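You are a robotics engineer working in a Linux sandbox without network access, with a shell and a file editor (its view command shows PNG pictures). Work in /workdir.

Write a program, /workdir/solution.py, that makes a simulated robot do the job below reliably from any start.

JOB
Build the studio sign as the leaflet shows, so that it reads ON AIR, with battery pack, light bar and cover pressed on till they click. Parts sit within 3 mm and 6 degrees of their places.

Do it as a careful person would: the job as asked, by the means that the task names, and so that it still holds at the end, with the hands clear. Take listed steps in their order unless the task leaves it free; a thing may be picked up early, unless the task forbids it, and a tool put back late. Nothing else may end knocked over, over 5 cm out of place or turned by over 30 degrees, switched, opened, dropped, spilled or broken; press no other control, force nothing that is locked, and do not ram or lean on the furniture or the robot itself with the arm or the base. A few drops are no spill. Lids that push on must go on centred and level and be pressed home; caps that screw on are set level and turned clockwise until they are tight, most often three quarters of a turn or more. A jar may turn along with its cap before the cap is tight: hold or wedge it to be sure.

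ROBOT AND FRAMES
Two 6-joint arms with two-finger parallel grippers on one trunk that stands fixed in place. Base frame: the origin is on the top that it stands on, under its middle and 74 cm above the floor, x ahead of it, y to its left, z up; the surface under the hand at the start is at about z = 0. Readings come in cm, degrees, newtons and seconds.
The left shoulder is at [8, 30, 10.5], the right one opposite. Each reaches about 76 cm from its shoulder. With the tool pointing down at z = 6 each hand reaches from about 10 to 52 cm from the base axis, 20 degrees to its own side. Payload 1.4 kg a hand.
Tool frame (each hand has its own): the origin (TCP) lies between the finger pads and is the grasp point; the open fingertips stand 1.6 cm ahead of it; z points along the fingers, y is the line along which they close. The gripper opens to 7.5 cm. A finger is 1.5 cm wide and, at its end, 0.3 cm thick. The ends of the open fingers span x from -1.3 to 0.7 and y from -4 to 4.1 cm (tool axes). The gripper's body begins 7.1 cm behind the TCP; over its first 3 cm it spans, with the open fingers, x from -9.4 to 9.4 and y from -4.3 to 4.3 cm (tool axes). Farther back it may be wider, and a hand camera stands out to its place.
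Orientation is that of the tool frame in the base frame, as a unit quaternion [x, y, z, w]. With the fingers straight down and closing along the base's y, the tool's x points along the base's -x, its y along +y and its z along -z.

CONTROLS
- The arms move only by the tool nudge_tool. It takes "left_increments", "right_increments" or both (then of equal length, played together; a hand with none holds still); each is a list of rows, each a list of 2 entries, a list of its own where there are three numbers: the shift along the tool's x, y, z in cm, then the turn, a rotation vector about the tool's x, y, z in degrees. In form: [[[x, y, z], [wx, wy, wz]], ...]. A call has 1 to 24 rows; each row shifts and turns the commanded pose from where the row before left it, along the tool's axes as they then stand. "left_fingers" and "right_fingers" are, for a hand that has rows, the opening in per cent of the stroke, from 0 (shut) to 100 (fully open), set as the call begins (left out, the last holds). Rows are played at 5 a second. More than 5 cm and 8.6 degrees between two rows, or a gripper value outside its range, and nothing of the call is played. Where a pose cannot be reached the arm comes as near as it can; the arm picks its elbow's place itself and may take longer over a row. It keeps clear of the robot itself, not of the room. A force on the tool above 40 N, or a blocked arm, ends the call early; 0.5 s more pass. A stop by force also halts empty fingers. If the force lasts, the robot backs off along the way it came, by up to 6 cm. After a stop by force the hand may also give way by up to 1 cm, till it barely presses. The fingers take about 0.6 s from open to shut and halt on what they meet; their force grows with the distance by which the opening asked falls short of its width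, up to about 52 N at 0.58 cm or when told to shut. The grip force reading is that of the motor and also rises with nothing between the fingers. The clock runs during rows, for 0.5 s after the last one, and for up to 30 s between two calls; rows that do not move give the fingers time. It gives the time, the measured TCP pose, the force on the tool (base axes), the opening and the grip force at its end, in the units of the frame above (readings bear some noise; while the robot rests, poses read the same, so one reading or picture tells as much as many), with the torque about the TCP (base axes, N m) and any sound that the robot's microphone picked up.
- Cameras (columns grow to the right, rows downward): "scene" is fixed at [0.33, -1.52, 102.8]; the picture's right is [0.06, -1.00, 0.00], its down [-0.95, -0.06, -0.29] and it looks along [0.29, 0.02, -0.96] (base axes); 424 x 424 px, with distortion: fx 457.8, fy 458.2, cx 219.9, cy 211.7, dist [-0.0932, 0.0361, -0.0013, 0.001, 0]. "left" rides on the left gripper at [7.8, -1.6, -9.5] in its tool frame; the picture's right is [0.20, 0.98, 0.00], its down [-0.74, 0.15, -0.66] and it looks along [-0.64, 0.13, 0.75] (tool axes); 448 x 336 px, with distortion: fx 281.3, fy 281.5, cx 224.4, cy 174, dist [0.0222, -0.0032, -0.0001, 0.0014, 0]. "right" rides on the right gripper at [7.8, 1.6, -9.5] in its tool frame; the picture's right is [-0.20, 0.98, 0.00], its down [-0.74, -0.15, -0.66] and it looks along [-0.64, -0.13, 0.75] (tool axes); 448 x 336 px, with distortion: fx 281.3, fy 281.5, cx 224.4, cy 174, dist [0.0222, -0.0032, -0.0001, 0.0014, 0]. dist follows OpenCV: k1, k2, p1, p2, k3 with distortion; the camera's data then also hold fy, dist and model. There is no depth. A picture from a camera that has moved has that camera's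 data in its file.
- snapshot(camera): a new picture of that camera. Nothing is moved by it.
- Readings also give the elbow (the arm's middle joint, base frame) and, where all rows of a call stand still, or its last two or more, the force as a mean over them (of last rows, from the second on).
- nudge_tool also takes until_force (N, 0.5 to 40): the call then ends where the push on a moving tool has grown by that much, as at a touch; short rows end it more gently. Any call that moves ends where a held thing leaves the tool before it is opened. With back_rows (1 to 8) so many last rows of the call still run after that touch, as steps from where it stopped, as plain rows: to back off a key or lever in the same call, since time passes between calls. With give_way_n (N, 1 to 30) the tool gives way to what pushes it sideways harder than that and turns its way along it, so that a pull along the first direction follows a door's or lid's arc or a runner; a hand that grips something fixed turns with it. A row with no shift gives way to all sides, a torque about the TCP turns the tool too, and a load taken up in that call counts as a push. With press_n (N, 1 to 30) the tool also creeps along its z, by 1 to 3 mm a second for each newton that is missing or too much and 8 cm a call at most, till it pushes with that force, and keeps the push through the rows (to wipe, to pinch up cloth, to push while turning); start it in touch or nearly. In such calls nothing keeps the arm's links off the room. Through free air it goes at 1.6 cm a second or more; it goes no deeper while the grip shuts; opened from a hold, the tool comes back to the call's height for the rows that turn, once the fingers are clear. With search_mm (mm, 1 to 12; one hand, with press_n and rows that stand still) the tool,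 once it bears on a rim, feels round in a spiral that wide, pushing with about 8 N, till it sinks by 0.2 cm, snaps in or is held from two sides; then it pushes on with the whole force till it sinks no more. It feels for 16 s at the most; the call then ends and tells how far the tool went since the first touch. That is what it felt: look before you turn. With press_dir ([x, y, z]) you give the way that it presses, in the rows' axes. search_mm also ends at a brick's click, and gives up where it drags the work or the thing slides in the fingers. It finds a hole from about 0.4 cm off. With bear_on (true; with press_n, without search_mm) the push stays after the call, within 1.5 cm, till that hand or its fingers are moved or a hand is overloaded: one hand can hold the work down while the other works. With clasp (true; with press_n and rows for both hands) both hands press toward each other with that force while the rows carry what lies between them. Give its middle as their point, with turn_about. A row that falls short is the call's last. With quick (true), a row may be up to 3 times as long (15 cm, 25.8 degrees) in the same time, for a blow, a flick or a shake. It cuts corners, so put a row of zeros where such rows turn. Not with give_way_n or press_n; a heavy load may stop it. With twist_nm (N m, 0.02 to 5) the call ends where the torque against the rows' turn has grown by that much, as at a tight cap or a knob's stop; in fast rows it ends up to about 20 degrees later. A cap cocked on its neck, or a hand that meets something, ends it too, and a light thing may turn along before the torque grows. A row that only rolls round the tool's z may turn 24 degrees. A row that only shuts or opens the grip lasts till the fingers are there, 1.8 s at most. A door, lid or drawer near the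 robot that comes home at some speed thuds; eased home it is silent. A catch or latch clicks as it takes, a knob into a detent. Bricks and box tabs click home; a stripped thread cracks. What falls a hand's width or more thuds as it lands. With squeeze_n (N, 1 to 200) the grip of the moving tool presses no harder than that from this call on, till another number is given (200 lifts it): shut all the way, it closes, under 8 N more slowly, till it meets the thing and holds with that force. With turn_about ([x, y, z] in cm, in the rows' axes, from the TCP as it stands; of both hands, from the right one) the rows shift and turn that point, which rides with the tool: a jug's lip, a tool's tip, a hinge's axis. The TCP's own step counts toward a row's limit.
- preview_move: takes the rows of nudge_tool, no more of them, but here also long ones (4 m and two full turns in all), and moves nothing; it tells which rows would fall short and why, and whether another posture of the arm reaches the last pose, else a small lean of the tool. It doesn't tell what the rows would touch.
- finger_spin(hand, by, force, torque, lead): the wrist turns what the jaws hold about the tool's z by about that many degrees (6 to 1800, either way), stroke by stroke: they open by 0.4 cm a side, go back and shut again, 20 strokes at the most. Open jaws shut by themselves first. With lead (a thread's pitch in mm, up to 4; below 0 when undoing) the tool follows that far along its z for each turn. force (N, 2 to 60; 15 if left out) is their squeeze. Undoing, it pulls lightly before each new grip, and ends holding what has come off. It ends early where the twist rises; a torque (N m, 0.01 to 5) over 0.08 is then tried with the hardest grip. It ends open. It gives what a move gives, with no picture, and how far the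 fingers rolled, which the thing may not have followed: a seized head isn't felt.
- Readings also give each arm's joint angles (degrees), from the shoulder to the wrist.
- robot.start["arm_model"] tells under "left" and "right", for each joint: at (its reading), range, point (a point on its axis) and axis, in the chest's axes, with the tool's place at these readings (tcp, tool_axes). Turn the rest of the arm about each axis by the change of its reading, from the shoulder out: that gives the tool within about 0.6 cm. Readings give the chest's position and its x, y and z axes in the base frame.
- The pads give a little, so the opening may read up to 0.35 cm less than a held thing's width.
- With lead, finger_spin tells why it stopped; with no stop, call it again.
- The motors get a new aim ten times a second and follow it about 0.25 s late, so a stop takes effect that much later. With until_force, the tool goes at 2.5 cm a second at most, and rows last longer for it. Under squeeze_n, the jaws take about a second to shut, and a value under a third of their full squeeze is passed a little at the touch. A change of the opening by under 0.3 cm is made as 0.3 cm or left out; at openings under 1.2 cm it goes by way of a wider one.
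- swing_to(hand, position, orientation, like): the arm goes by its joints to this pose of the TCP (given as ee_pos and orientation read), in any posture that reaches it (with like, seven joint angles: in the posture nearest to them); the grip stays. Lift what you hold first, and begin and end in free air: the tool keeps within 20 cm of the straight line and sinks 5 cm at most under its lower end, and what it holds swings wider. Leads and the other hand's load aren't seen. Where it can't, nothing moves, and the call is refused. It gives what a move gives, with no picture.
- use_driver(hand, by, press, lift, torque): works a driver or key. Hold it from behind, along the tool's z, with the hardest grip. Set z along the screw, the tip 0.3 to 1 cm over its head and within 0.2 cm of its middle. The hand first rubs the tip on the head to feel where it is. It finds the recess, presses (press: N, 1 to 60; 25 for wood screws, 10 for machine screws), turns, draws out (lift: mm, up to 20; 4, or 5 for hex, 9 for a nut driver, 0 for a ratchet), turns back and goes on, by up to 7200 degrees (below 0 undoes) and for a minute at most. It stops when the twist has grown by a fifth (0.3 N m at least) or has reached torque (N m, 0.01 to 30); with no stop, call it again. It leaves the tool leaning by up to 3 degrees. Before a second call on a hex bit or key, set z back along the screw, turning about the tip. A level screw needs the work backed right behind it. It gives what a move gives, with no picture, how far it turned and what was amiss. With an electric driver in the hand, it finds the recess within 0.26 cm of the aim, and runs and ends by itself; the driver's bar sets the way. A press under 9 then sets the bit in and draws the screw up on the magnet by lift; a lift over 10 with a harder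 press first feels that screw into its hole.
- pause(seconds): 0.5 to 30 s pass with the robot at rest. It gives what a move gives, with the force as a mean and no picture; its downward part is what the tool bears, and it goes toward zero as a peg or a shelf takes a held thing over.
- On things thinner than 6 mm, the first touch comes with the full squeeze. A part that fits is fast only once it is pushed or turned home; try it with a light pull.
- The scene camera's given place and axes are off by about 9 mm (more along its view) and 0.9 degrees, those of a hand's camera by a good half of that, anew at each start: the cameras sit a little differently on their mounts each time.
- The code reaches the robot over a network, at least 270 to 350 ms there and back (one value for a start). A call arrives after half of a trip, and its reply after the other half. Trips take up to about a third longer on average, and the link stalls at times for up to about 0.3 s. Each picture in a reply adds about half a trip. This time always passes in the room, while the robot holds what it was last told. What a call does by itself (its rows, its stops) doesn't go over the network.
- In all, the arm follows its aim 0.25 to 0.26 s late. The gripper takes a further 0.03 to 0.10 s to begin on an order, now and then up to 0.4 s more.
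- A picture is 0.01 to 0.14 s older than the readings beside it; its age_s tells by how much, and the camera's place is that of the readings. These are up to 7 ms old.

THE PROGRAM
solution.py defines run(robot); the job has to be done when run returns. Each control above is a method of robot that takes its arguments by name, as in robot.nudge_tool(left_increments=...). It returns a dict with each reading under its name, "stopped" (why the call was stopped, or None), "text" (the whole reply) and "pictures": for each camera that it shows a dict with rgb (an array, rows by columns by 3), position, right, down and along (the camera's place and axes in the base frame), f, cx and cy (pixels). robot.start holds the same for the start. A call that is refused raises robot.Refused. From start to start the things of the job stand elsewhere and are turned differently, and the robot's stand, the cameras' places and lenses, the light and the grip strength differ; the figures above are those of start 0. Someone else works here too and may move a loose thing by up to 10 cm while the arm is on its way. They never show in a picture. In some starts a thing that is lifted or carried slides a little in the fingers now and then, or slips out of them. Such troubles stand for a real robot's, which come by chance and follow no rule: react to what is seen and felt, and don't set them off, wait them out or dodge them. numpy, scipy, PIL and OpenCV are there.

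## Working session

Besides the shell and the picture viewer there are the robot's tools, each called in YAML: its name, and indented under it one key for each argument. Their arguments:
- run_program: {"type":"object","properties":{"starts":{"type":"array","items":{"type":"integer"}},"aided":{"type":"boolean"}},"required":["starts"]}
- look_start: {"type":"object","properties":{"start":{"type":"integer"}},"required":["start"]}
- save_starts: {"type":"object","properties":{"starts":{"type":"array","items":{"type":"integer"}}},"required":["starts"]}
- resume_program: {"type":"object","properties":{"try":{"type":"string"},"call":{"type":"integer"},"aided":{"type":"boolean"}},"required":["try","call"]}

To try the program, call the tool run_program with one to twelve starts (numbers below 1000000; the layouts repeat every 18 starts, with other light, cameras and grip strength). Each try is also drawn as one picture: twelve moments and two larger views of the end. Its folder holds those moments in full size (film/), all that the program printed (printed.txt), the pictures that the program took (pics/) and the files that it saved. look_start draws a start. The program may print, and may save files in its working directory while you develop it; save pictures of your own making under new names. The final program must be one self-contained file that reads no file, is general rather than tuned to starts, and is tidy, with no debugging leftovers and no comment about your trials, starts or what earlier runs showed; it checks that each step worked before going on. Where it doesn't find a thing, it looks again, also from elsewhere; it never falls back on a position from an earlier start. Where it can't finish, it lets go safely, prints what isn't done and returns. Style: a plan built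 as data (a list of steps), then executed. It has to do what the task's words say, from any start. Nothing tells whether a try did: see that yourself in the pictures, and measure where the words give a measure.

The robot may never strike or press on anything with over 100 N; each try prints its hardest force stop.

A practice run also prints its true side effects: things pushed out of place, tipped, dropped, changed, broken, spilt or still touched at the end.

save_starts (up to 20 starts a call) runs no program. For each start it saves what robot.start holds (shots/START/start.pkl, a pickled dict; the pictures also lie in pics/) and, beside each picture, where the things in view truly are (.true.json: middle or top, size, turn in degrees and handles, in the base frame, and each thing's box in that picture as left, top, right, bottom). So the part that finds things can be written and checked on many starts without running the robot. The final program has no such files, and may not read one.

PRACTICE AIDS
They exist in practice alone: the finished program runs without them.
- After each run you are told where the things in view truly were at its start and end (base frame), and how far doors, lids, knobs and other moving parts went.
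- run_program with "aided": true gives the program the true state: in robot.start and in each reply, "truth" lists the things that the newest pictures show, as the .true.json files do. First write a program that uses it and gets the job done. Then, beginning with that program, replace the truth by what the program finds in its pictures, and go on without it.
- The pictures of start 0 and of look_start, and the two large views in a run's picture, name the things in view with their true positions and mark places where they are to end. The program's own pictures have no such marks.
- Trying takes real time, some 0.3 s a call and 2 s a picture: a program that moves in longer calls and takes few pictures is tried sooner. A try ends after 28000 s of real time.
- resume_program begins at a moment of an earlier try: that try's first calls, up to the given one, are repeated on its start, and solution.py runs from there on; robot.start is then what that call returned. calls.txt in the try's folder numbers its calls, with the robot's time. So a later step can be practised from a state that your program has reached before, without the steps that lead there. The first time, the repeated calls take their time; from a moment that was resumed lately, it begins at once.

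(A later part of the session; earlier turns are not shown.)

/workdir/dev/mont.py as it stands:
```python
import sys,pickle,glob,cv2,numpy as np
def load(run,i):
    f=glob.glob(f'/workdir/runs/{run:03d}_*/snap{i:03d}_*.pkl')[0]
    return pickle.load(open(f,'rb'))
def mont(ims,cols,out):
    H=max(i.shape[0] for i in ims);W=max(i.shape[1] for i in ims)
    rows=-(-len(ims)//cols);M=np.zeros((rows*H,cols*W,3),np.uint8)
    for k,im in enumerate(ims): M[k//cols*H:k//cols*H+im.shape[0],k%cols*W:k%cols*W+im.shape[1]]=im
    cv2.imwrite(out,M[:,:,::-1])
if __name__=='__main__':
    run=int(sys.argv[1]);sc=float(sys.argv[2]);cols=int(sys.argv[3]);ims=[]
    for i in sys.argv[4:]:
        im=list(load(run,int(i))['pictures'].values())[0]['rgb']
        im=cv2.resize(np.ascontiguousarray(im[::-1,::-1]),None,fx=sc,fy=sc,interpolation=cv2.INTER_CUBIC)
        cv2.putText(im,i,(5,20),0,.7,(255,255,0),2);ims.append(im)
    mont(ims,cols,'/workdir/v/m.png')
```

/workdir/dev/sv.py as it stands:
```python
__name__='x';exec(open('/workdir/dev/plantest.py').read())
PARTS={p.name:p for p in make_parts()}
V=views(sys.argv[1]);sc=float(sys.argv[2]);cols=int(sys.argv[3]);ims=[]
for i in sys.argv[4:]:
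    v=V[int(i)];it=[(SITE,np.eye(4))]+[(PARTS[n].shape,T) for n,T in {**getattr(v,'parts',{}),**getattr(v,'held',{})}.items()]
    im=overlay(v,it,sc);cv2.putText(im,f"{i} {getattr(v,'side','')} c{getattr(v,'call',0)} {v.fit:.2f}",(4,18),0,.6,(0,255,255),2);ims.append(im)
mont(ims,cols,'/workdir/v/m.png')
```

```bash
cd /workdir; awk '/== fit letter O/{p=1} p' runs/029_start4/log.txt | cut -c1-230 | tail -n +71; sed -i 's/^__name__=.*/exec(open("\/workdir\/dev\/common.py").read())/; s/make_parts()/[battery_pack(),light_bar(),*map(letter,"ONRIA"),red_panel(),sign_cover()]/' dev/sv.py; python3 dev/sv.py 029_start4 1.5 3 40 41 42 48 51 52
```

```text
v052   confirm right 0.70 | O up[ 0.01 -0.01  1.  ] m-2.4 e0.24 c0.04 s0.17 [-0.04 -0.11 -0.94 -0.6   0.29 -0.07] apart 0.97 truth[ 0.12  1.   -0.49] y-90 t71
v053    inspect right 0.70 [-10.12   8.7    5.08] | O up[0.95 0.02 0.3 ] m9.9 e0.82 c1.00 s0.35 | O up[ 1.   -0.   -0.02] m4.9 e0.40 c0.73 s0.36 f0.75
v054    inspect right 0.72 [-10.16   9.75   4.71] | O up[0.95 0.02 0.31] m8.4 e0.82 c0.81 s0.14 | O up[ 0.    1.   -0.01] m0.4 e0.40 c0.14 s0.27 f0.68
v055    inspect left 0.73 [-10.15   9.76   4.72] | O up[0.95 0.01 0.31] m4.5 e0.69 c0.44 s0.34 | O up[0. 0. 1.] m-1.2 e0.26 c0.02 s0.38 f0.69
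v056    inspect right 0.67 [-9.97  9.84  4.68] | O up[0.95 0.02 0.31] m7.6 e0.72 c0.58 s0.23 | O up[ 1.    0.   -0.01] m3.0 e0.42 c0.70 s0.27 f0.74
v059    inspect right 0.83 [-10.01   9.27   3.78] | O up[ 1.   -0.01 -0.03] m7.6 e0.80 c0.91 s0.58 | O up[ 0.   -0.02  1.  ] m5.4 e0.68 c0.80 s0.47 f0.03
v060    inspect right 0.74 [-10.11   9.77   5.06] | O up[0.95 0.01 0.32] m5.2 e0.81 c0.95 s0.09 | O up[-0.    1.   -0.01] m-0.5 e0.01 c-0.27 s0.01 f0.83
v061    inspect left 0.73 [-10.13   9.74   4.68] | O up[0.95 0.01 0.32] m4.3 e0.66 c0.45 s0.33 | O up[ 0. -0.  1.] m-1.4 e0.24 c-0.05 s0.36 f0.69
v062    inspect left 0.72 [-10.05   9.79   4.65] | O up[0.95 0.01 0.31] m9.5 e0.87 c0.81 s0.17 | O up[ 1.    0.   -0.01] m-0.9 e0.39 c-0.39 s0.23 f0.56
v062   found letter O truth[ 0.11 -0.07 -0.46] y-90 t71
v062 fit letter O: the letter O is not in its place
v062 == fit letter O call 365 t None cpu 62
v063  pick right hand over 18.8 5.8 [-0.5   0.87  0.  ] 829.1
v064    sight 0.66 | O up[ 1.   -0.01 -0.02] m-1.6 e0.34 c-0.31 s0.11 [-0.06 -0.08  0.08  0.6  -0.16  2.16] truth[ 0.16  0.02 -0.54] y-90 t71
v064 fit letter O: the letter O is not as it was
v064 == fit letter O call 371 t None cpu 64
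v066    inspect right 0.76 [-10.11   9.77   5.06] | O up[0.95 0.01 0.3 ] m5.6 e0.81 c1.00 s0.08 | O up[ 0.    1.   -0.01] m0.0 e0.00 c0.00 s0.00 f0.90
v067    inspect right 0.77 [-10.16   9.73   4.7 ] | O up[0.95 0.01 0.31] m10.0 e0.86 c0.86 s0.20 | O up[ 1.   -0.   -0.01] m0.2 e0.34 c0.33 s0.21 f0.59
v068    inspect left 0.76 [-10.16   9.78   4.71] | O up[0.95 0.   0.31] m4.2 e0.64 c0.45 s0.33 | O up[ 1.    0.02 -0.02] m-1.4 e0.24 c0.08 s0.47 f0.70
v069    inspect right 0.68 [-10.01   9.81   4.67] | O up[0.95 0.01 0.32] m13.1 e0.75 c0.81 s0.50 | O up[ 0.99 -0.01  0.11] m7.7 e0.52 c0.75 s0.52 f0.60
v072    inspect right 0.82 [-10.01   9.57   3.78] | O up[ 1.   -0.01  0.02] m6.6 e0.80 c0.88 s0.54 | O up[ 1.   -0.   -0.01] m5.3 e0.62 c0.54 s0.71 f0.02
v073    inspect right 0.72 [-10.12   9.86   4.9 ] | O up[0.95 0.01 0.31] m9.9 e0.83 c1.00 s0.26 | O up[ 1.   -0.   -0.01] m3.3 e0.35 c0.61 s0.37 f0.89
v074    inspect right 0.71 [-10.16   9.74   4.69] | O up[0.95 0.01 0.32] m10.1 e0.85 c0.90 s0.19 | O up[ 1.   -0.   -0.01] m1.0 e0.36 c0.37 s0.25 f0.58
v075    inspect left 0.73 [-10.17   9.78   4.71] | O up[0.95 0.   0.32] m3.6 e0.64 c0.33 s0.36 | O up[ 1.   -0.   -0.01] m-0.9 e0.32 c-0.02 s0.58 f0.70
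v075   found letter O truth[ 0.12 -0.16 -0.3 ] y-90 t71
v075  pick right hand over 18.9 5.8 [-0.5   0.87  0.  ] 944.2
v076    sight 0.68 | O up[ 1.   -0.01  0.02] m-2.2 e0.38 c-0.74 s0.14 [-0.1  -0.1  -0.31  0.16  0.17  0.01] truth[ 0.22 -0.06  0.01] y-90 t71
v076 fit letter O: the letter O is not as it was
v076 == fit letter O call 404 t None cpu 77
v078    inspect right 0.82 [-10.12   9.86   4.9 ] | O up[0.95 0.01 0.32] m11.2 e0.84 c0.97 s0.30 | O up[ 0.99 -0.03  0.12] m4.4 e0.52 c0.47 s0.34 f0.86
v079    inspect right 0.76 [-10.13   9.74   4.69] | O up[0.95 0.01 0.32] m9.0 e0.84 c0.81 s0.14 | O up[ 1.    0.   -0.01] m0.4 e0.37 c0.22 s0.24 f0.58
v080    inspect left 0.74 [-10.17   9.78   4.72] | O up[0.95 0.   0.32] m4.2 e0.71 c0.37 s0.31 | O up[ 1.   -0.   -0.01] m0.2 e0.51 c-0.14 s0.87 f0.69
v081    inspect right 0.71 [-10.02   9.8    4.68] | O up[0.95 0.01 0.32] m13.9 e0.79 c0.82 s0.48 | O up[ 1.   -0.   -0.01] m6.8 e0.33 c0.79 s0.64 f0.62
v083    inspect right 0.70 [-10.07   9.37   3.78] | O up[ 1.    0.01 -0.01] m7.0 e0.61 c0.97 s0.71 | O up[ 1.   -0.   -0.01] m6.4 e0.57 c0.85 s0.72 f0.05
v084    inspect right 0.67 [-10.08  12.06   4.82] | O up[0.96 0.01 0.27] m6.1 e0.71 c0.78 s0.20 | O up[ 1.    0.   -0.01] m0.9 e0.29 c0.52 s0.26 f0.82
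v085    inspect right 0.77 [-10.32   9.66   4.81] | O up[0.95 0.02 0.33] m8.6 e0.86 c0.80 s0.13 | O up[ 0.    1.   -0.01] m0.0 e0.00 c0.00 s0.00 f0.74
v086    inspect left 0.72 [-10.15   9.76   4.7 ] | O up[0.95 0.01 0.32] m4.2 e0.67 c0.42 s0.33 | O up[ 1.    0.   -0.01] m-1.2 e0.29 c-0.14 s0.87 f0.68
v086   found letter O truth[ 0.08 -2.36 -0.22] y-90 t71
v086  pick right hand over 24.7 5.8 [-0.5   0.87  0.  ] 1045.0
v087    sight 0.66 | O up[ 1.    0.01 -0.01] m-4.9 e0.34 c-0.73 s0.27 [-0.24 -0.86  0.24 -0.06  0.05 -5.06] truth[ 0.32 -1.5  -0.46] y-90 t71
v087 fit letter O: the letter O is not as it was
v087 == fit letter O call 435 t None cpu 92
v089    inspect right 0.70 [-10.08  12.06   4.82] | O up[ 0.    1.   -0.01] m0.0 e0.00 c0.00 s0.00 | O up[ 0.    1.   -0.01] m0.0 e0.00 c0.00 s0.00 f0.70
v090    inspect right 0.72 [-10.08  12.06   4.82] | O up[0.99 0.07 0.1 ] m-1.0 e0.56 c-0.33 s0.21 | O up[ 1.    0.   -0.01] m-1.8 e0.21 c-0.19 s0.25 f0.60
v093    inspect right 0.82 [-10.27   9.63   3.78] | O up[ 1.   -0.   -0.01] m5.9 e0.65 c0.68 s0.60 | O up[-0.   -0.01  1.  ] m4.9 e0.66 c0.67 s0.50 f0.01
v094    inspect right 0.72 [-10.1    9.97   4.86] | O up[ 0.98 -0.03  0.18] m2.2 e0.57 c0.24 s0.19 | O up[ 0.    1.   -0.01] m-0.5 e0.05 c-0.25 s0.02 f0.90
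v095    inspect right 0.69 [-10.1    9.97   4.86] | O up[ 0.99 -0.02  0.11] m5.5 e0.50 c0.63 s0.40 | O up[ 1.    0.02 -0.03] m4.1 e0.44 c0.47 s0.54 f0.61
v096    inspect left 0.72 [-10.37   9.88   4.98] | O up[0.95 0.   0.31] m7.1 e0.85 c0.80 s0.18 | O up[-0.    1.   -0.01] m0.5 e0.32 c0.44 s0.32 f0.56
v096   found letter O truth[ 0.1  -0.27 -0.26] y-90 t71
v096  pick right set down 19.5 1.15 [-0.71  0.   -0.71] 1122.4
v097    sight 0.75 | O up[ 1.   -0.   -0.02] m5.5 e0.63 c0.61 s0.65 [-0.02  0.08  0.02  0.33 -0.09 -4.64] truth[ 0.11 -0.35 -0.27] y-90 t71
v098    sight 0.72 | O up[ 1.   -0.   -0.01] m6.7 e0.56 c0.75 s0.71 [-0.01  0.26 -0.01 -0.45  0.2  -1.74] truth[ 0.12 -0.6  -0.27] y-90 t71
v098 fit letter O: something is in the way of the right hand
v098 == fit letter O call 466 t 1161.6 cpu 103
v100    inspect right 0.73 [-10.12  10.3    4.87] | O up[ 0.97 -0.01 -0.23] m5.9 e0.55 c0.49 s0.52 | O up[ 1.   -0.01  0.05] m5.7 e0.46 c0.59 s0.48 f0.76
v101    inspect right 0.79 [-10.52  10.69   5.19] | O up[0.94 0.02 0.33] m7.7 e0.80 c0.97 s0.25 | O up[ 0.95 -0.02 -0.33] m1.5 e0.59 c-0.07 s0.48 f0.78
v102    inspect left 0.74 [-10.22   9.87   4.72] | O up[0.94 0.02 0.33] m5.5 e0.69 c0.55 s0.35 | O up[ 1.    0.   -0.01] m-0.4 e0.25 c0.14 s0.59 f0.72
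v103    inspect left 0.79 [-10.2    9.88   4.67] | O up[0.94 0.02 0.33] m8.9 e0.86 c0.81 s0.14 | O up[ 1.   -0.   -0.01] m0.7 e0.41 c0.12 s0.25 f0.53
v103   found letter O truth[ 0.42 -0.79 -0.49] y-90 t71
v103  pick right hand over 14.6 1.15 [-0.87  0.   -0.5 ] 1183.9
v104    sight 0.72 | O up[ 0.96 -0.02 -0.26] m7.6 e0.59 c0.60 s0.75 [ 0.27 -0.06 -0.11  1.8  -0.2   4.25] truth[ 0.15 -0.73 -0.38] y-90 t71
v105    sight 0.74 | O up[ 0.96 -0.03 -0.26] m3.1 e0.47 c0.45 s0.74 [-0.03 -0.04  0.04 -0.09 -0.5  -4.7 ] truth[ 0.19 -0.68 -0.42] y-90 t71
v106    sight 0.71 | O up[ 0.96 -0.02 -0.28] m6.3 e0.61 c0.50 s0.64 [ 0.03 -0.03 -0.03  0.95  0.48  4.99] truth[ 0.16 -0.66 -0.39] y-90 t71
v106   closed 1.15 2.91 [ 0.05 -0.12  0.01 -0.27 -1.22  0.11]
v106 fit letter O: the fingers missed the letter O
v106 == fit letter O call 497 t 1241.2 cpu 113
v108    inspect right 0.79 [-10.26  10.56   5.09] | O up[ 0.    1.   -0.01] m0.0 e0.00 c0.00 s0.00 | O up[ 0.    1.   -0.01] m-0.0 e0.00 c0.00 s0.00 f0.63
v109    inspect left 0.71 [-10.26  10.56   5.09] | O up[ 1.   -0.   -0.01] m2.4 e0.87 c0.00 s0.00 | O up[ 1.   -0.   -0.01] m0.8 e0.59 c-0.11 s0.86 f0.04
v110    inspect left 0.71 [-10.26  10.56   5.09] | O up[0.96 0.01 0.27] m6.0 e0.70 c0.79 s0.24 | O up[ 0.94 -0.02 -0.33] m3.9 e0.64 c0.07 s0.45 f0.83
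v111    inspect left 0.78 [-10.46   9.76   4.86] | O up[0.95 0.01 0.33] m8.7 e0.86 c0.83 s0.20 | O up[ 1.   -0.   -0.01] m1.5 e0.42 c0.27 s0.26 f0.51
v114    inspect right 0.80 [-10.08   9.78   3.78] | O up[ 1.   -0.   -0.01] m7.7 e0.75 c0.93 s0.55 | O up[0. 0. 1.] m5.2 e0.55 c0.66 s0.59 f0.01
v115    inspect right 0.72 [-10.22   9.97   4.85] | O up[0.95 0.02 0.33] m9.1 e0.83 c1.00 s0.26 | O up[ 1.   -0.   -0.01] m2.1 e0.29 c0.55 s0.37 f0.88
v116    inspect right 0.71 [-10.22   9.86   4.71] | O up[0.94 0.02 0.33] m8.7 e0.84 c0.66 s0.16 | O up[ 1.   -0.02  0.05] m1.7 e0.48 c0.35 s0.22 f0.55
v117    inspect left 0.74 [-10.26   9.91   4.74] | O up[0.94 0.01 0.33] m4.6 e0.65 c0.44 s0.36 | O up[ 1.   -0.   -0.01] m-0.2 e0.29 c0.11 s0.51 f0.73
v117   found letter O truth[ 0.12 -0.07 -0.15] y-90 t71
v117  pick right hand over 19.1 5.8 [-0.5   0.87  0.  ] 1323.7
v118    sight 0.69 | O up[ 1.    0.   -0.01] m-3.1 e0.31 c-0.70 s0.16 [ 0.02 -0.13 -0.14 -0.01 -0.11  0.34] truth[ 0.1   0.06 -0.01] y-90 t71
v118 fit letter O: the letter O is not as it was
v118 Not done: fit letter O, fit letter N, fit letter R, fit letter I, fit letter A, fit red panel, fit cover, park left arm, park right arm
v118 end call 533 t 1365.2 cpu 130
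```

View /workdir/v/m.png

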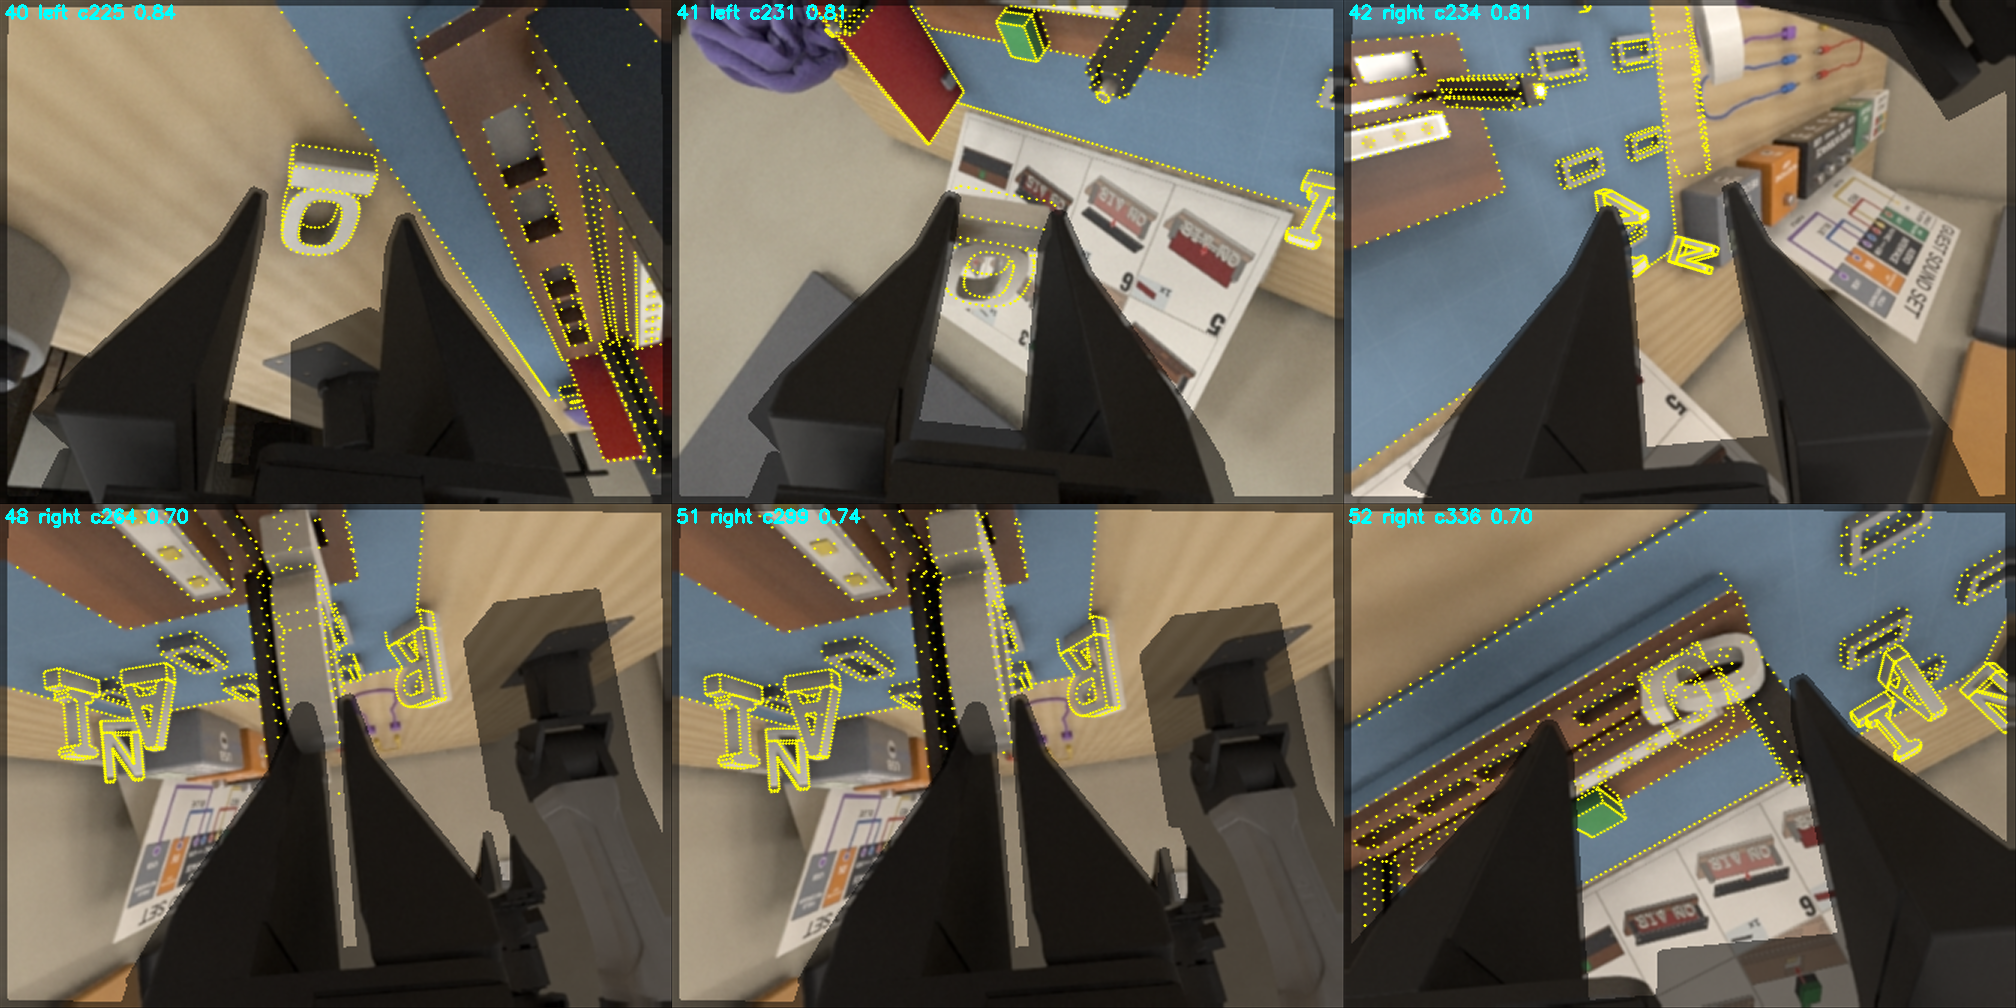

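```bash
cd /workdir; for s in 3 5 13 17; do echo "#### $s"; awk '/== fit letter O/{p=1} /== fit red/{p=0} p' runs/029_start$s/log.txt | grep -vE "sight|push|seat at|press" | sed -E 's/^v[0-9]+ +//; s/ +/ /g; s/\| [ONRIA] up\[[^]]*\]//g' | awk '/^dip/{printf "d(%s) ", $0; next} {print}' | sed -E 's/d\(dip \[[^]]*\] \[ ?([-0-9.]+) ([-0-9.]+) ([-0-9.]+)[^)]*\)/(\1 \2 \3)/g' | cut -c1-200; done | head -190
```

```text
#### 3
== fit letter O call 198 t 432.4 cpu 53
pick left seat 3.0 1.15 [ 0. 0. -1.] 324.8
closed 1.15 1.01 [-0.07 0. 0.12 -0.12 -0.03 -0.17]
move left seat 1.8 [ 0. 0. -1.] 460.2
hold 0.70 fit 0.67 [ 0.05 -0.04 0.08 0.45 -0.43 0.18] truth[ 0.02 0.02 -0.04] y91 t1
hold 0.70 fit 0.66 [ 0. 0.01 -0. -0.16 -0.02 -0.03] truth[ 0.01 0.02 -0.04] y90 t0
(-0.05 0.05 -0.61) entered True 470.5 truth[0.02 0. 0.32] y90 t0
confirm left 0.71  m10.6 e0.73 c0.91 s0.36 [ 0.03 -0.04 0.13 -1.64 0.57 179.83] apart 0.17 truth[0.02 0. 0.01] y90 t0
== fit letter N call 224 t None cpu 56
pick left seat 4.0 1.15 [ 0.26 0. -0.97] 483.9
closed 1.15 1.01 [-0.12 0.01 -0.03 0.23 -0.01 -0.1 ]
move left seat 1.3 [ 0.26 0. -0.97] 503.8
hold 0.79 fit 0.70 [-0.19 -0. 0.23 0.2 0.2 0.22] truth[ 0.03 0.02 -0.07] y-89 t1
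hold 0.78 fit 0.68 [-0. -0.01 -0.03 0.11 -0.27 -0.1 ] truth[ 0.06 -0.04 -0.13] y-90 t1
(-0.15 0.15 -0.04) (-0.18 0.07 -0.03) (0.11 -0.08 -0.05) (0.1 0.06 -0.34) entered True 552.8 truth[0.02 0.1 0.01] y-90 t1
confirm left 0.70  m10.9 e0.73 c1.00 s0.24  m2.1 e0.46 c0.22 s0.26 [-0.02 0.06 0.1 0.06 -0.35 0.08] apart 0.13 truth[0.02 0.1 0.01] y-90 t0
== fit letter R call 261 t None cpu 59
pick left hand over 10.8 3.3 [0. 0.87 0.5 ] 566.6
closed 3.3 3.2 [ 0.09 0.1 0.06 -0.13 0.46 -0.01]
! 269 stopped in row 7 (left hand): the held thing left the tool; the commanded pose is now the measured one []
fit letter R: the letter R slipped out of the left hand
== fit letter R call 269 t 584.3 cpu 60
inspect left 0.65 [-17.82 28.99 0.58]  m25.3 e0.78 c1.00 s1.00  m15.4 e0.44 c0.76 s1.00 f0.99
found letter R truth[-0.41 0.07 -0.18] y76 t91
pick left hand over 9.6 3.3 [0. 0.97 0.26] 591.3
closed 3.3 3.2 [ 0.1 -0.04 -0.02 -0.07 0.15 0.29]
move left hand over 6.9 [0. 0.97 0.26] 606.1
hold 0.81 fit 0.78 [ 0.1 0.01 0.25 0.01 0.13 -0.11] truth[ 0.15 0.08 -0.06] y175 t61
hand-over fit 0.81 [-0.03 0.08 -0.21 0.43 0.41 -0.21]
hand-over fit 0.78 [-0.01 0.07 -0.19 0.28 0.12 -0.06]
closed 1.15 1.01 [-0.2 0.08 0.07 0.04 -0.48 0.08]
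move right seat 1.5 [ 0. 0. -1.] 631.0
hold 0.77 fit 0.70 [-0.16 0. -0. -0.07 -0.8 0.02] truth[ 0.02 0.07 -0.11] y-91 t1
hold 0.75 fit 0.73 [-0. 0.01 -0.04 -0.08 -0.57 0.03] truth[ 0.07 0.11 -0.12] y-90 t1
(0.18 -0.03 0.18) (-0.12 0.01 -0.54) entered True 655.2 truth[0.02 0.2 0.21] y-90 t2
confirm right 0.80  m12.4 e0.83 c0.95 s0.35  m2.6 e0.39 c0.46 s0.38 [-0.02 -0.01 0.06 -0.11 -0.19 -0.16] apart 0.08 truth[0.02 0.1 0.01] y-90 t0
== fit letter I call 312 t None cpu 66
pick left hand over 8.6 3.3 [ 0. -0.97 -0.26] 634.9
closed 3.3 3.2 [-0.22 0.01 0.04 -0.34 -0.21 0.21]
move left hand over 6.6 [ 0. -0.97 -0.26] 694.2
hold 0.78 fit 0.63 [ 0. -0.02 0.08 -0.09 0.6 -0.68] truth[ 0.18 -0.03 -0.13] y-59 t55
hand-over fit 0.68 [ 0.08 -0.13 -0.04 0.32 -0.44 0.81]
hand-over fit 0.68 [ 0.06 -0.16 -0.04 0.33 -0.49 0.77]
closed 1.15 0.97 [ 0.1 -0.05 0. -0.13 0.06 0.11]
move right seat 1.4 [-0.26 0. -0.97] 727.3
hold 0.82 fit 0.60 [ 0.15 0.01 -0.08 -0.12 0.98 -0.09] truth[0.11 0.16 0.08] y-90 t0
hold 0.79 fit 0.58 [-0.09 0.1 0.04 -0.43 -0.81 0.12] truth[0.19 0.07 0.11] y-90 t1
(0.12 -0.04 -0.03) (-0.04 -0.08 -0.71) entered True 759.7 truth[0.02 0. 0.32] y-90 t1
confirm right 0.86  m6.2 e0.73 c1.00 s0.11 [ -0.03 -0.05 0.11 -0.34 -0.29 -179.69] apart 0.13 truth[0.12 0. 0.02] y-90 t0
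== fit letter A call 356 t None cpu 71
pick left seat 3.1 1.15 [-0.26 0. -0.97] 739.2
closed 1.15 1.01 [-0.04 0.06 0.06 -0. -0.13 0.03]
move left seat 2.2 [-0.26 0. -0.97] 790.0
hold 0.78 fit 0.60 [ 0.05 -0.05 -0.06 0.45 -0.52 -0. ] truth[ 0.06 -0.14 -0.13] y91 t1
hold 0.80 fit 0.60 [-0.01 -0.01 -0.01 0.11 -0.26 -0.09] truth[ 0.08 -0.13 -0.16] y91 t1
(0.13 0.12 -0.66) entered True 809.0 truth[0.02 0. 0.12] y90 t0
confirm left 0.67  m6.4 e0.71 c0.93 s0.13 [ 0.02 -0.08 0.17 1.61 -0.02 -179.71] apart 0.22 truth[0.02 0. 0.01] y90 t0
#### 5
== fit letter O call 274 t 662.7 cpu 93
pick right seat 4.3 1.15 [ 0.71 0. -0.71] 662.7
closed 1.15 1.02 [-0.05 -0.02 0. 0.07 0.06 0.13]
move right seat 3.0 [ 0.71 0. -0.71] 679.8
hold 0.79 fit 0.81 [-0.26 -0.02 -0.08 -0.33 -1.91 -0.21] truth[-0. -0.04 -0.05] y-89 t2
hold 0.78 fit 0.80 [ 0.03 0. -0.02 0.02 0.29 0.09] truth[ 0.05 0.03 -0.06] y-90 t1
(-0.04 0.1 -0.59) entered True 691.8 truth[0.02 0. 0.21] y-91 t1
confirm right 0.78  m10.6 e0.77 c0.94 s0.34 [ 0.04 0.03 0.07 -0.16 -0.88 -0.35] apart 0.11 truth[0.02 0.1 0.01] y-91 t0
== fit letter N call 296 t None cpu 96
pick left seat 4.3 1.15 [ 0.26 0. -0.97] 367.1
closed 1.15 1.02 [ 0.09 -0.04 -0.03 -0.24 0.1 -0.08]
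move left seat 1.5 [ 0.26 0. -0.97] 732.8
hold 0.83 fit 0.81 [0.1 0. 0.25 0.09 0.83 0.13] truth[ 0.06 -0.03 -0.08] y-90 t1
hold 0.81 fit 0.81 [ 0. 0. -0.01 -0.01 0.05 0.05] truth[ 0.03 0.02 -0.04] y-90 t0
(-0.05 0.05 -0.47) entered True 753.6 truth[0.02 0.1 0.51] y-90 t1
confirm left 0.81  m12.5 e0.82 c1.00 s0.24  m4.2 e0.54 c0.25 s0.31 [-0.03 0.01 0.05 0.04 0.63 0.18] apart 0.07 truth[0.02 0. 0.01] y-90 t0
== fit letter R call 325 t None cpu 99
pick left set down 9.6 1.15 [ 0.26 0. -0.97] 768.5
closed 1.15 1.06 [-0.02 0.1 0.12 -0.01 -0.36 2.51]
move left set down 8.2 [ 0.26 0. -0.97] 786.5
hold 0.80 fit 0.74 [-0.15 0.03 0.31 -0.02 -4.58 0.27] truth[ 0.14 -0.04 -0.13] y-80 t4
down [-0.08 -0.13 0.27 -0.28 -0.02 -0.26]
pick right seat 3.2 1.15 [ 0. 0. -1.] 740.0
closed 1.15 1.06 [ 0.06 -0.08 0.03 0.3 0.38 0.17]
move right seat 1.9 [ 0. 0. -1.] 833.3
hold 0.81 fit 0.75 [-0.29 -0.01 -0.07 -0.08 -0.53 -0.01] truth[0.06 0.02 0.01] y-90 t2
hold 0.82 fit 0.70 [-0.01 0. 0.01 0.01 -0.09 0.02] truth[-0.01 0.06 0.04] y-90 t1
(-0.09 -0.08 -0.69) entered True 843.5 truth[0.02 0. 0.21] y-90 t1
confirm right 0.79  m9.3 e0.78 c0.98 s0.20  m1.1 e0.39 c0.49 s0.21 [-0.01 -0. 0.09 -0.17 -0.54 -0.12] apart 0.12 truth[0.02 0.1 0.01] y-90 t0
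== fit letter I call 365 t None cpu 103
pick left seat 4.1 1.15 [ 0.5 0. -0.87] 814.7
closed 1.15 0.99 [ 0.09 -0.01 0.06 0.3 2. -0.51]
move left seat 2.0 [ 0.5 0. -0.87] 884.4
hold 0.78 fit 0.72 [-0.13 0.01 -0.04 -0.02 -3.71 0.16] truth[ 0.06 -0.09 -0.12] y90 t1
hold 0.84 fit 0.73 [-0.01 0. 0. 0. -0.36 0.08] truth[ 0.03 -0.07 -0.16] y91 t4
(-0.07 0.01 -0.44) entered True 906.2 truth[ 0.02 -0.1 0.12] y90 t4
confirm left 0.77  m7.4 e0.66 c1.00 s0.31 [ 0.04 0.05 0.07 -0.13 -0.61 -0.21] apart 0.11 truth[0.02 0.1 0.02] y90 t0
== fit letter A call 396 t None cpu 106
pick left seat 4.3 1.15 [-0.26 0. -0.97] 923.8
closed 1.15 1.02 [ 0.04 0.01 0.11 0.15 -0.05 0.26]
move left seat 2.4 [-0.26 0. -0.97] 942.4
hold 0.82 fit 0.79 [ 0.32 0.01 -0.1 0.13 0.83 0.17] truth[ 0.02 0.01 -0.17] y-90 t2
hold 0.82 fit 0.81 [ 0. -0. -0.01 -0.03 -0.01 -0.14] truth[ 0.03 -0. -0.18] y-90 t1
(-0.04 0.03 -0.5) entered True 956.0 truth[0.12 0.1 0.32] y-90 t1
confirm left 0.74  m8.6 e0.83 c0.83 s0.16 [ 0.05 0.04 0.14 0.08 -0.72 0.32] apart 0.16 truth[0.02 0.1 0.01] y-90 t0
#### 13
== fit letter O call 135 t 306.1 cpu 51
pick left seat 3.7 1.15 [ 0. 0. -1.] 306.1
closed 1.15 1.02 [-0.03 -0.03 0.03 1.38 2.68 -1.87]
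move left seat 3.2 [ 0. 0. -1.] 324.4
hold 0.66 fit 0.64 [ 0.21 -0.04 0.14 0.43 1.3 0.17] truth[ 0.1 -0.15 -0.21] y-90 t4
hold 0.73 fit 0.69 [ 0.02 0.01 -0.01 -0.14 0.22 0.05] truth[ 0.03 -0.15 -0.21] y-90 t2
(-0.1 -0.14 0.19) (0.08 0.05 -0.48) entered True 347.2 truth[ 0.02 -0.1 0.21] y-90 t1
confirm left 0.69  m9.1 e0.68 c0.85 s0.35 [ 0.01 -0.02 0.16 -0.62 -0.79 -0.24] apart 0.21 truth[0.02 0. 0.01] y-90 t0
== fit letter N call 163 t None cpu 54
pick left set down 10.4 1.15 [-0.26 0. -0.97] 368.9
closed 1.15 1.03 [-0.1 -0.11 0.08 0.26 -0.15 -0.18]
move left set down 8.4 [-0.26 0. -0.97] 387.8
hold 0.83 fit 0.49 [-0.1 -0. 0.08 0.02 0.47 0.07] truth[-0.09 0.16 -0.42] y40 t2
down [-0.13 -0.06 0.44 -0.12 0.16 -0.22]
pick left seat 3.1 1.15 [ 0.26 0. -0.97] 405.0
closed 1.15 1.01 [-0.03 0.02 0.04 0.32 -0.07 0.07]
move left seat 1.4 [ 0.26 0. -0.97] 423.2
hold 0.76 fit 0.68 [ 0.27 -0.02 -0.19 0.37 1.03 0.35] truth[ 0.04 -0.12 -0.07] y-90 t1
hold 0.76 fit 0.61 [ 0.06 -0.03 -0.03 0.17 0.27 -0.3 ] truth[ 0.04 -0.18 -0.11] y-90 t0
(-0.05 -0.07 -0.74) entered True 437.7 truth[-0.07 0. 0.12] y-90 t1
confirm left 0.64  m9.9 e0.67 c1.00 s0.26  m1.0 e0.43 c0.10 s0.29 [-0.02 0.05 0.08 -0.15 -0.22 -0.25] apart 0.12 truth[0.02 0. 0.01] y-90 t0
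== fit letter R call 202 t None cpu 59
pick left set down 9.5 1.15 [-0.26 0. -0.97] 454.7
closed 1.15 1.06 [ 0.06 0.04 0.11 -0.05 0.03 -1.05]
move left set down 8.2 [-0.26 0. -0.97] 475.6
hold 0.64 fit 0.57 [-0.17 -0.05 -0.02 0.43 -4.29 0.06] truth[ 0.45 -0.25 -0.45] y140 t1
down [-0.15 0.01 0.53 0.19 0.07 0.09]
pick right seat 3.0 1.15 [ 0. 0. -1.] 363.7
closed 1.15 1.04 [ 0.05 0.03 0.07 -0.07 0.26 -0.55]
move right seat 1.8 [ 0. 0. -1.] 515.6
hold 0.79 fit 0.79 [-0.1 -0.01 -0.03 0.02 -0.7 -0.1 ] truth[-0.01 -0.02 0.02] y-91 t1
hold 0.80 fit 0.81 [-0. -0. -0.01 -0.04 -0.18 0.09] truth[-0.02 0.04 0.02] y-90 t0
(-0.2 -0.23 0.07) (0.03 0.06 -0.59) entered True 535.9 truth[0.02 0. 0.32] y-89 t0
confirm right 0.81  m10.2 e0.80 c0.95 s0.24  m0.0 e0.36 c0.33 s0.18 [-0.01 -0.04 0.14 -0.07 -0.2 0.09] apart 0.15 truth[0.02 0. 0.01] y-90 t0
== fit letter I call 246 t None cpu 64
pick left seat 3.2 1.15 [-0.5 0. -0.87] 501.0
closed 1.15 1.04 [-0.04 -0.02 0.03 -0.1 0.09 -0.21]
move left seat 2.1 [-0.5 0. -0.87] 571.7
hold 0.76 fit 0.54 [-0.16 0.01 0.5 0.05 -2.96 0.23] truth[ 0.09 -0.43 -0.37] y-90 t6
hold 0.79 fit 0.55 [ 0.06 -0.01 -0.06 0. 0.98 -0.09] truth[ 0.08 -0.42 -0.4 ] y-90 t8
(-0.02 0.23 0.43) (0.07 0.02 -0.32) (0.04 -0.05 -0.34) (0.02 0.02 -0.3) (-0.21 -0.19 0.43) (-0.31 -0.16 0.61) (0.02 0.07 -0.31) (0.22 -0. 0.15) (-0.03 0.04 -0.27) entered False 668.7 truth[ 0.02 -0.3 
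hold 0.77 fit 0.53 [-0.08 0.04 0.18 -0.17 -0.06 0.06] truth[-0.01 -0.27 -0.25] y-90 t7
hold 0.81 fit 0.55 [ 0.06 -0.04 -0.09 0.39 0.86 -0.02] truth[ 0.01 -0.35 -0.27] y-90 t7
(-0.08 0. -0.36) entered True 682.4 truth[ 0.02 -0.3 0.12] y-90 t6
confirm left 0.65  m5.7 e0.58 c0.99 s0.29 [ 0.02 0.02 0.14 -0.58 -0.68 -0.03] apart 0.18 truth[0.12 0. 0.02] y-90 t0
== fit letter A call 311 t None cpu 68
pick left seat 4.5 1.15 [-0.26 0. -0.97] 699.8
closed 1.15 1.02 [ 0.07 -0. 0.08 -0.01 -0.04 -0.12]
move left seat 2.3 [-0.26 0. -0.97] 719.2
hold 0.77 fit 0.61 [ 0.01 -0.03 0.09 0.34 -0.54 0.03] truth[ 0.08 -0.29 -0.22] y-89 t1
hold 0.79 fit 0.59 [ 0. -0.01 -0. 0.06 0.01 0.09] truth[ 0.09 -0.25 -0.18] y-90 t1
(-0.02 0.18 0.3) (0.1 -0.08 -0.32) entered True 743.6 truth[ 0.02 -0.1 0.01] y-90 t1
confirm left 0.61  m5.5 e0.65 c0.89 s0.16 [ 0.01 -0.02 0.14 -0.71 0.27 179.9 ] apart 0.15 truth[ 0.02 -0.1 0.01] y-90 t0
#### 17
== fit letter O call 165 t 396.9 cpu 41
pick left seat 3.7 1.15 [ 0. 0. -1.] 396.9
closed 1.15 1.01 [-0.01 0.05 -0.02 -0.1 0. 0.39]
move left seat 2.0 [ 0. 0. -1.] 412.5
hold 0.79 fit 0.77 [ 0.1 0.01 -0.02 -0.01 -0.32 0.01] truth[ 0.04 -0.04 -0.08] y-89 t1
hold 0.82 fit 0.78 [ 0.01 0. 0.01 -0.05 0.16 0.01] truth[ 0.07 -0.03 -0.05] y-90 t1
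(0. 0.01 -0.41) entered True 428.8 truth[0.02 0. 0.01] y-90 t1
confirm left 0.77  m9.0 e0.80 c1.00 s0.21 [ 0.01 -0.02 0.14 -0.1 -0.67 -0.01] apart 0.16 truth[0.12 0. 0.01] y-90 t0
== fit letter N call 187 t None cpu 44
pick left set down 9.0 1.15 [-0.26 0. -0.97] 443.6
closed 1.15 1.04 [0.16 0. 0.19 0.13 0.48 2.57]
move left set down 8.0 [-0.26 0. -0.97] 463.3
hold 0.67 fit 0.72 [-0.24 0.03 0.17 -0.14 -0.52 0.09] truth[ 0.01 -0.09 0. ] y-139 t0
down [ 0.02 0.02 -0.03 0.13 -0. -0.02]
pick left seat 2.7 1.15 [ 0.26 0. -0.97] 477.8
closed 1.15 1.01 [ 0.03 0.04 0.05 0.05 -0.27 -0.3 ]
move left seat 1.4 [ 0.26 0. -0.97] 496.4
hold 0.85 fit 0.83 [-0.12 0.01 0.01 0.32 0.24 0.32] truth[ 0.03 0.14 -0.01] y-90 t1
hold 0.84 fit 0.81 [ 0.03 -0. -0.01 0.02 0.2 -0.06] truth[ 0.01 0.16 -0.05] y-90 t0
(0.13 0.07 -0.) (-0.01 0.03 -0.76) entered True 520.3 truth[0.12 0. 0.21] y-90 t0
confirm left 0.77  m8.3 e0.80 c1.00 s0.09  m3.3 e0.58 c0.19 s0.18 [ 0. 0.04 0.1 -0.16 0.06 -0.07] apart 0.12 truth[0.12 0. 0.01] y-90 t0
== fit letter R call 228 t None cpu 48
pick right seat 4.4 1.15 [ 0.26 0. -0.97] 351.9
closed 1.15 1.04 [-0.04 -0.15 0.43 0.25 -0.12 -1.19]
move right seat 3.0 [ 0.26 0. -0.97] 569.8
hold 0.83 fit 0.68 [-0. -0.01 -0.38 0. -2.28 -0.03] truth[ 0.03 0.09 -0.18] y-90 t3
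hold 0.82 fit 0.69 [ 0. 0. -0.03 0.01 -0.41 0.02] truth[ 0.04 0.08 -0.17] y-90 t1
(0.1 -0.12 0.28) (-0.02 0.05 -0.64) entered True 591.2 truth[0.02 0. 0.01] y-90 t1
confirm right 0.76  m8.9 e0.75 c0.99 s0.21  m0.6 e0.38 c0.28 s0.22 [-0.04 -0.06 0.1 -0.21 -0.13 -0. ] apart 0.13 truth[0.02 0. 0.01] y-90 t0
== fit letter I call 260 t None cpu 51
pick left seat 3.5 1.15 [-0.5 0. -0.87] 546.3
```

```bash
cd /workdir && ls && wc -l src/*.py dev/*.py && ls runs | tail -20
```

```text
dev
pics
runs
shots
solution.py
src
src_bak_0730
start0
v
   161 src/a_kin.py
   107 src/b_shapes.py
   193 src/c_models.py
   297 src/d_view.py
    62 src/e_hand.py
   156 src/f_space.py
   237 src/g_arm.py
   140 src/h_world.py
   209 src/i_eyes.py
   228 src/j_plan.py
   330 src/k_find.py
   154 src/l_skills.py
   181 src/m_seat.py
    98 src/n_job.py
   121 dev/a_kin_old.py
    50 dev/aid.py
     8 dev/an4.py
    30 dev/an5.py
    13 dev/an6.py
    65 dev/base0.py
    22 dev/common.py
    12 dev/crop.py
    23 dev/ds.py
    17 dev/e1.py
    28 dev/e10.py
    19 dev/e11.py
    16 dev/e12.py
    31 dev/e2.py
    39 dev/e3.py
    22 dev/e4.py
    33 dev/e5.py
    23 dev/e6.py
    55 dev/e7.py
    14 dev/e8.py
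     9 dev/e9.py
    61 dev/fingerfit.py
    21 dev/ft.py
    11 dev/grid.py
    16 dev/lay.py
    63 dev/letfit.py
    13 dev/mk.py
    69 dev/mock.py
    16 dev/mont.py
     6 dev/mv.py
     9 dev/off.py
    30 dev/plantest.py
    10 dev/plot.py
    75 dev/rec.py
    21 dev/rect.py
    31 dev/rect2.py
    14 dev/rect3.py
    20 dev/regtest.py
     6 dev/show.py
    77 dev/sitefit.py
     7 dev/sv.py
    16 dev/t1.py
    12 dev/t2.py
    10 dev/t3.py
  3817 total
020_start14
020_start4
020_start6
021_start6
022_start6
023_start6
024_start6
025_start6
026_start1
027_start3
028_start11
028_start15
028_start2
028_start7
029_start13
029_start16
029_start17
029_start3
029_start4
029_start5
```

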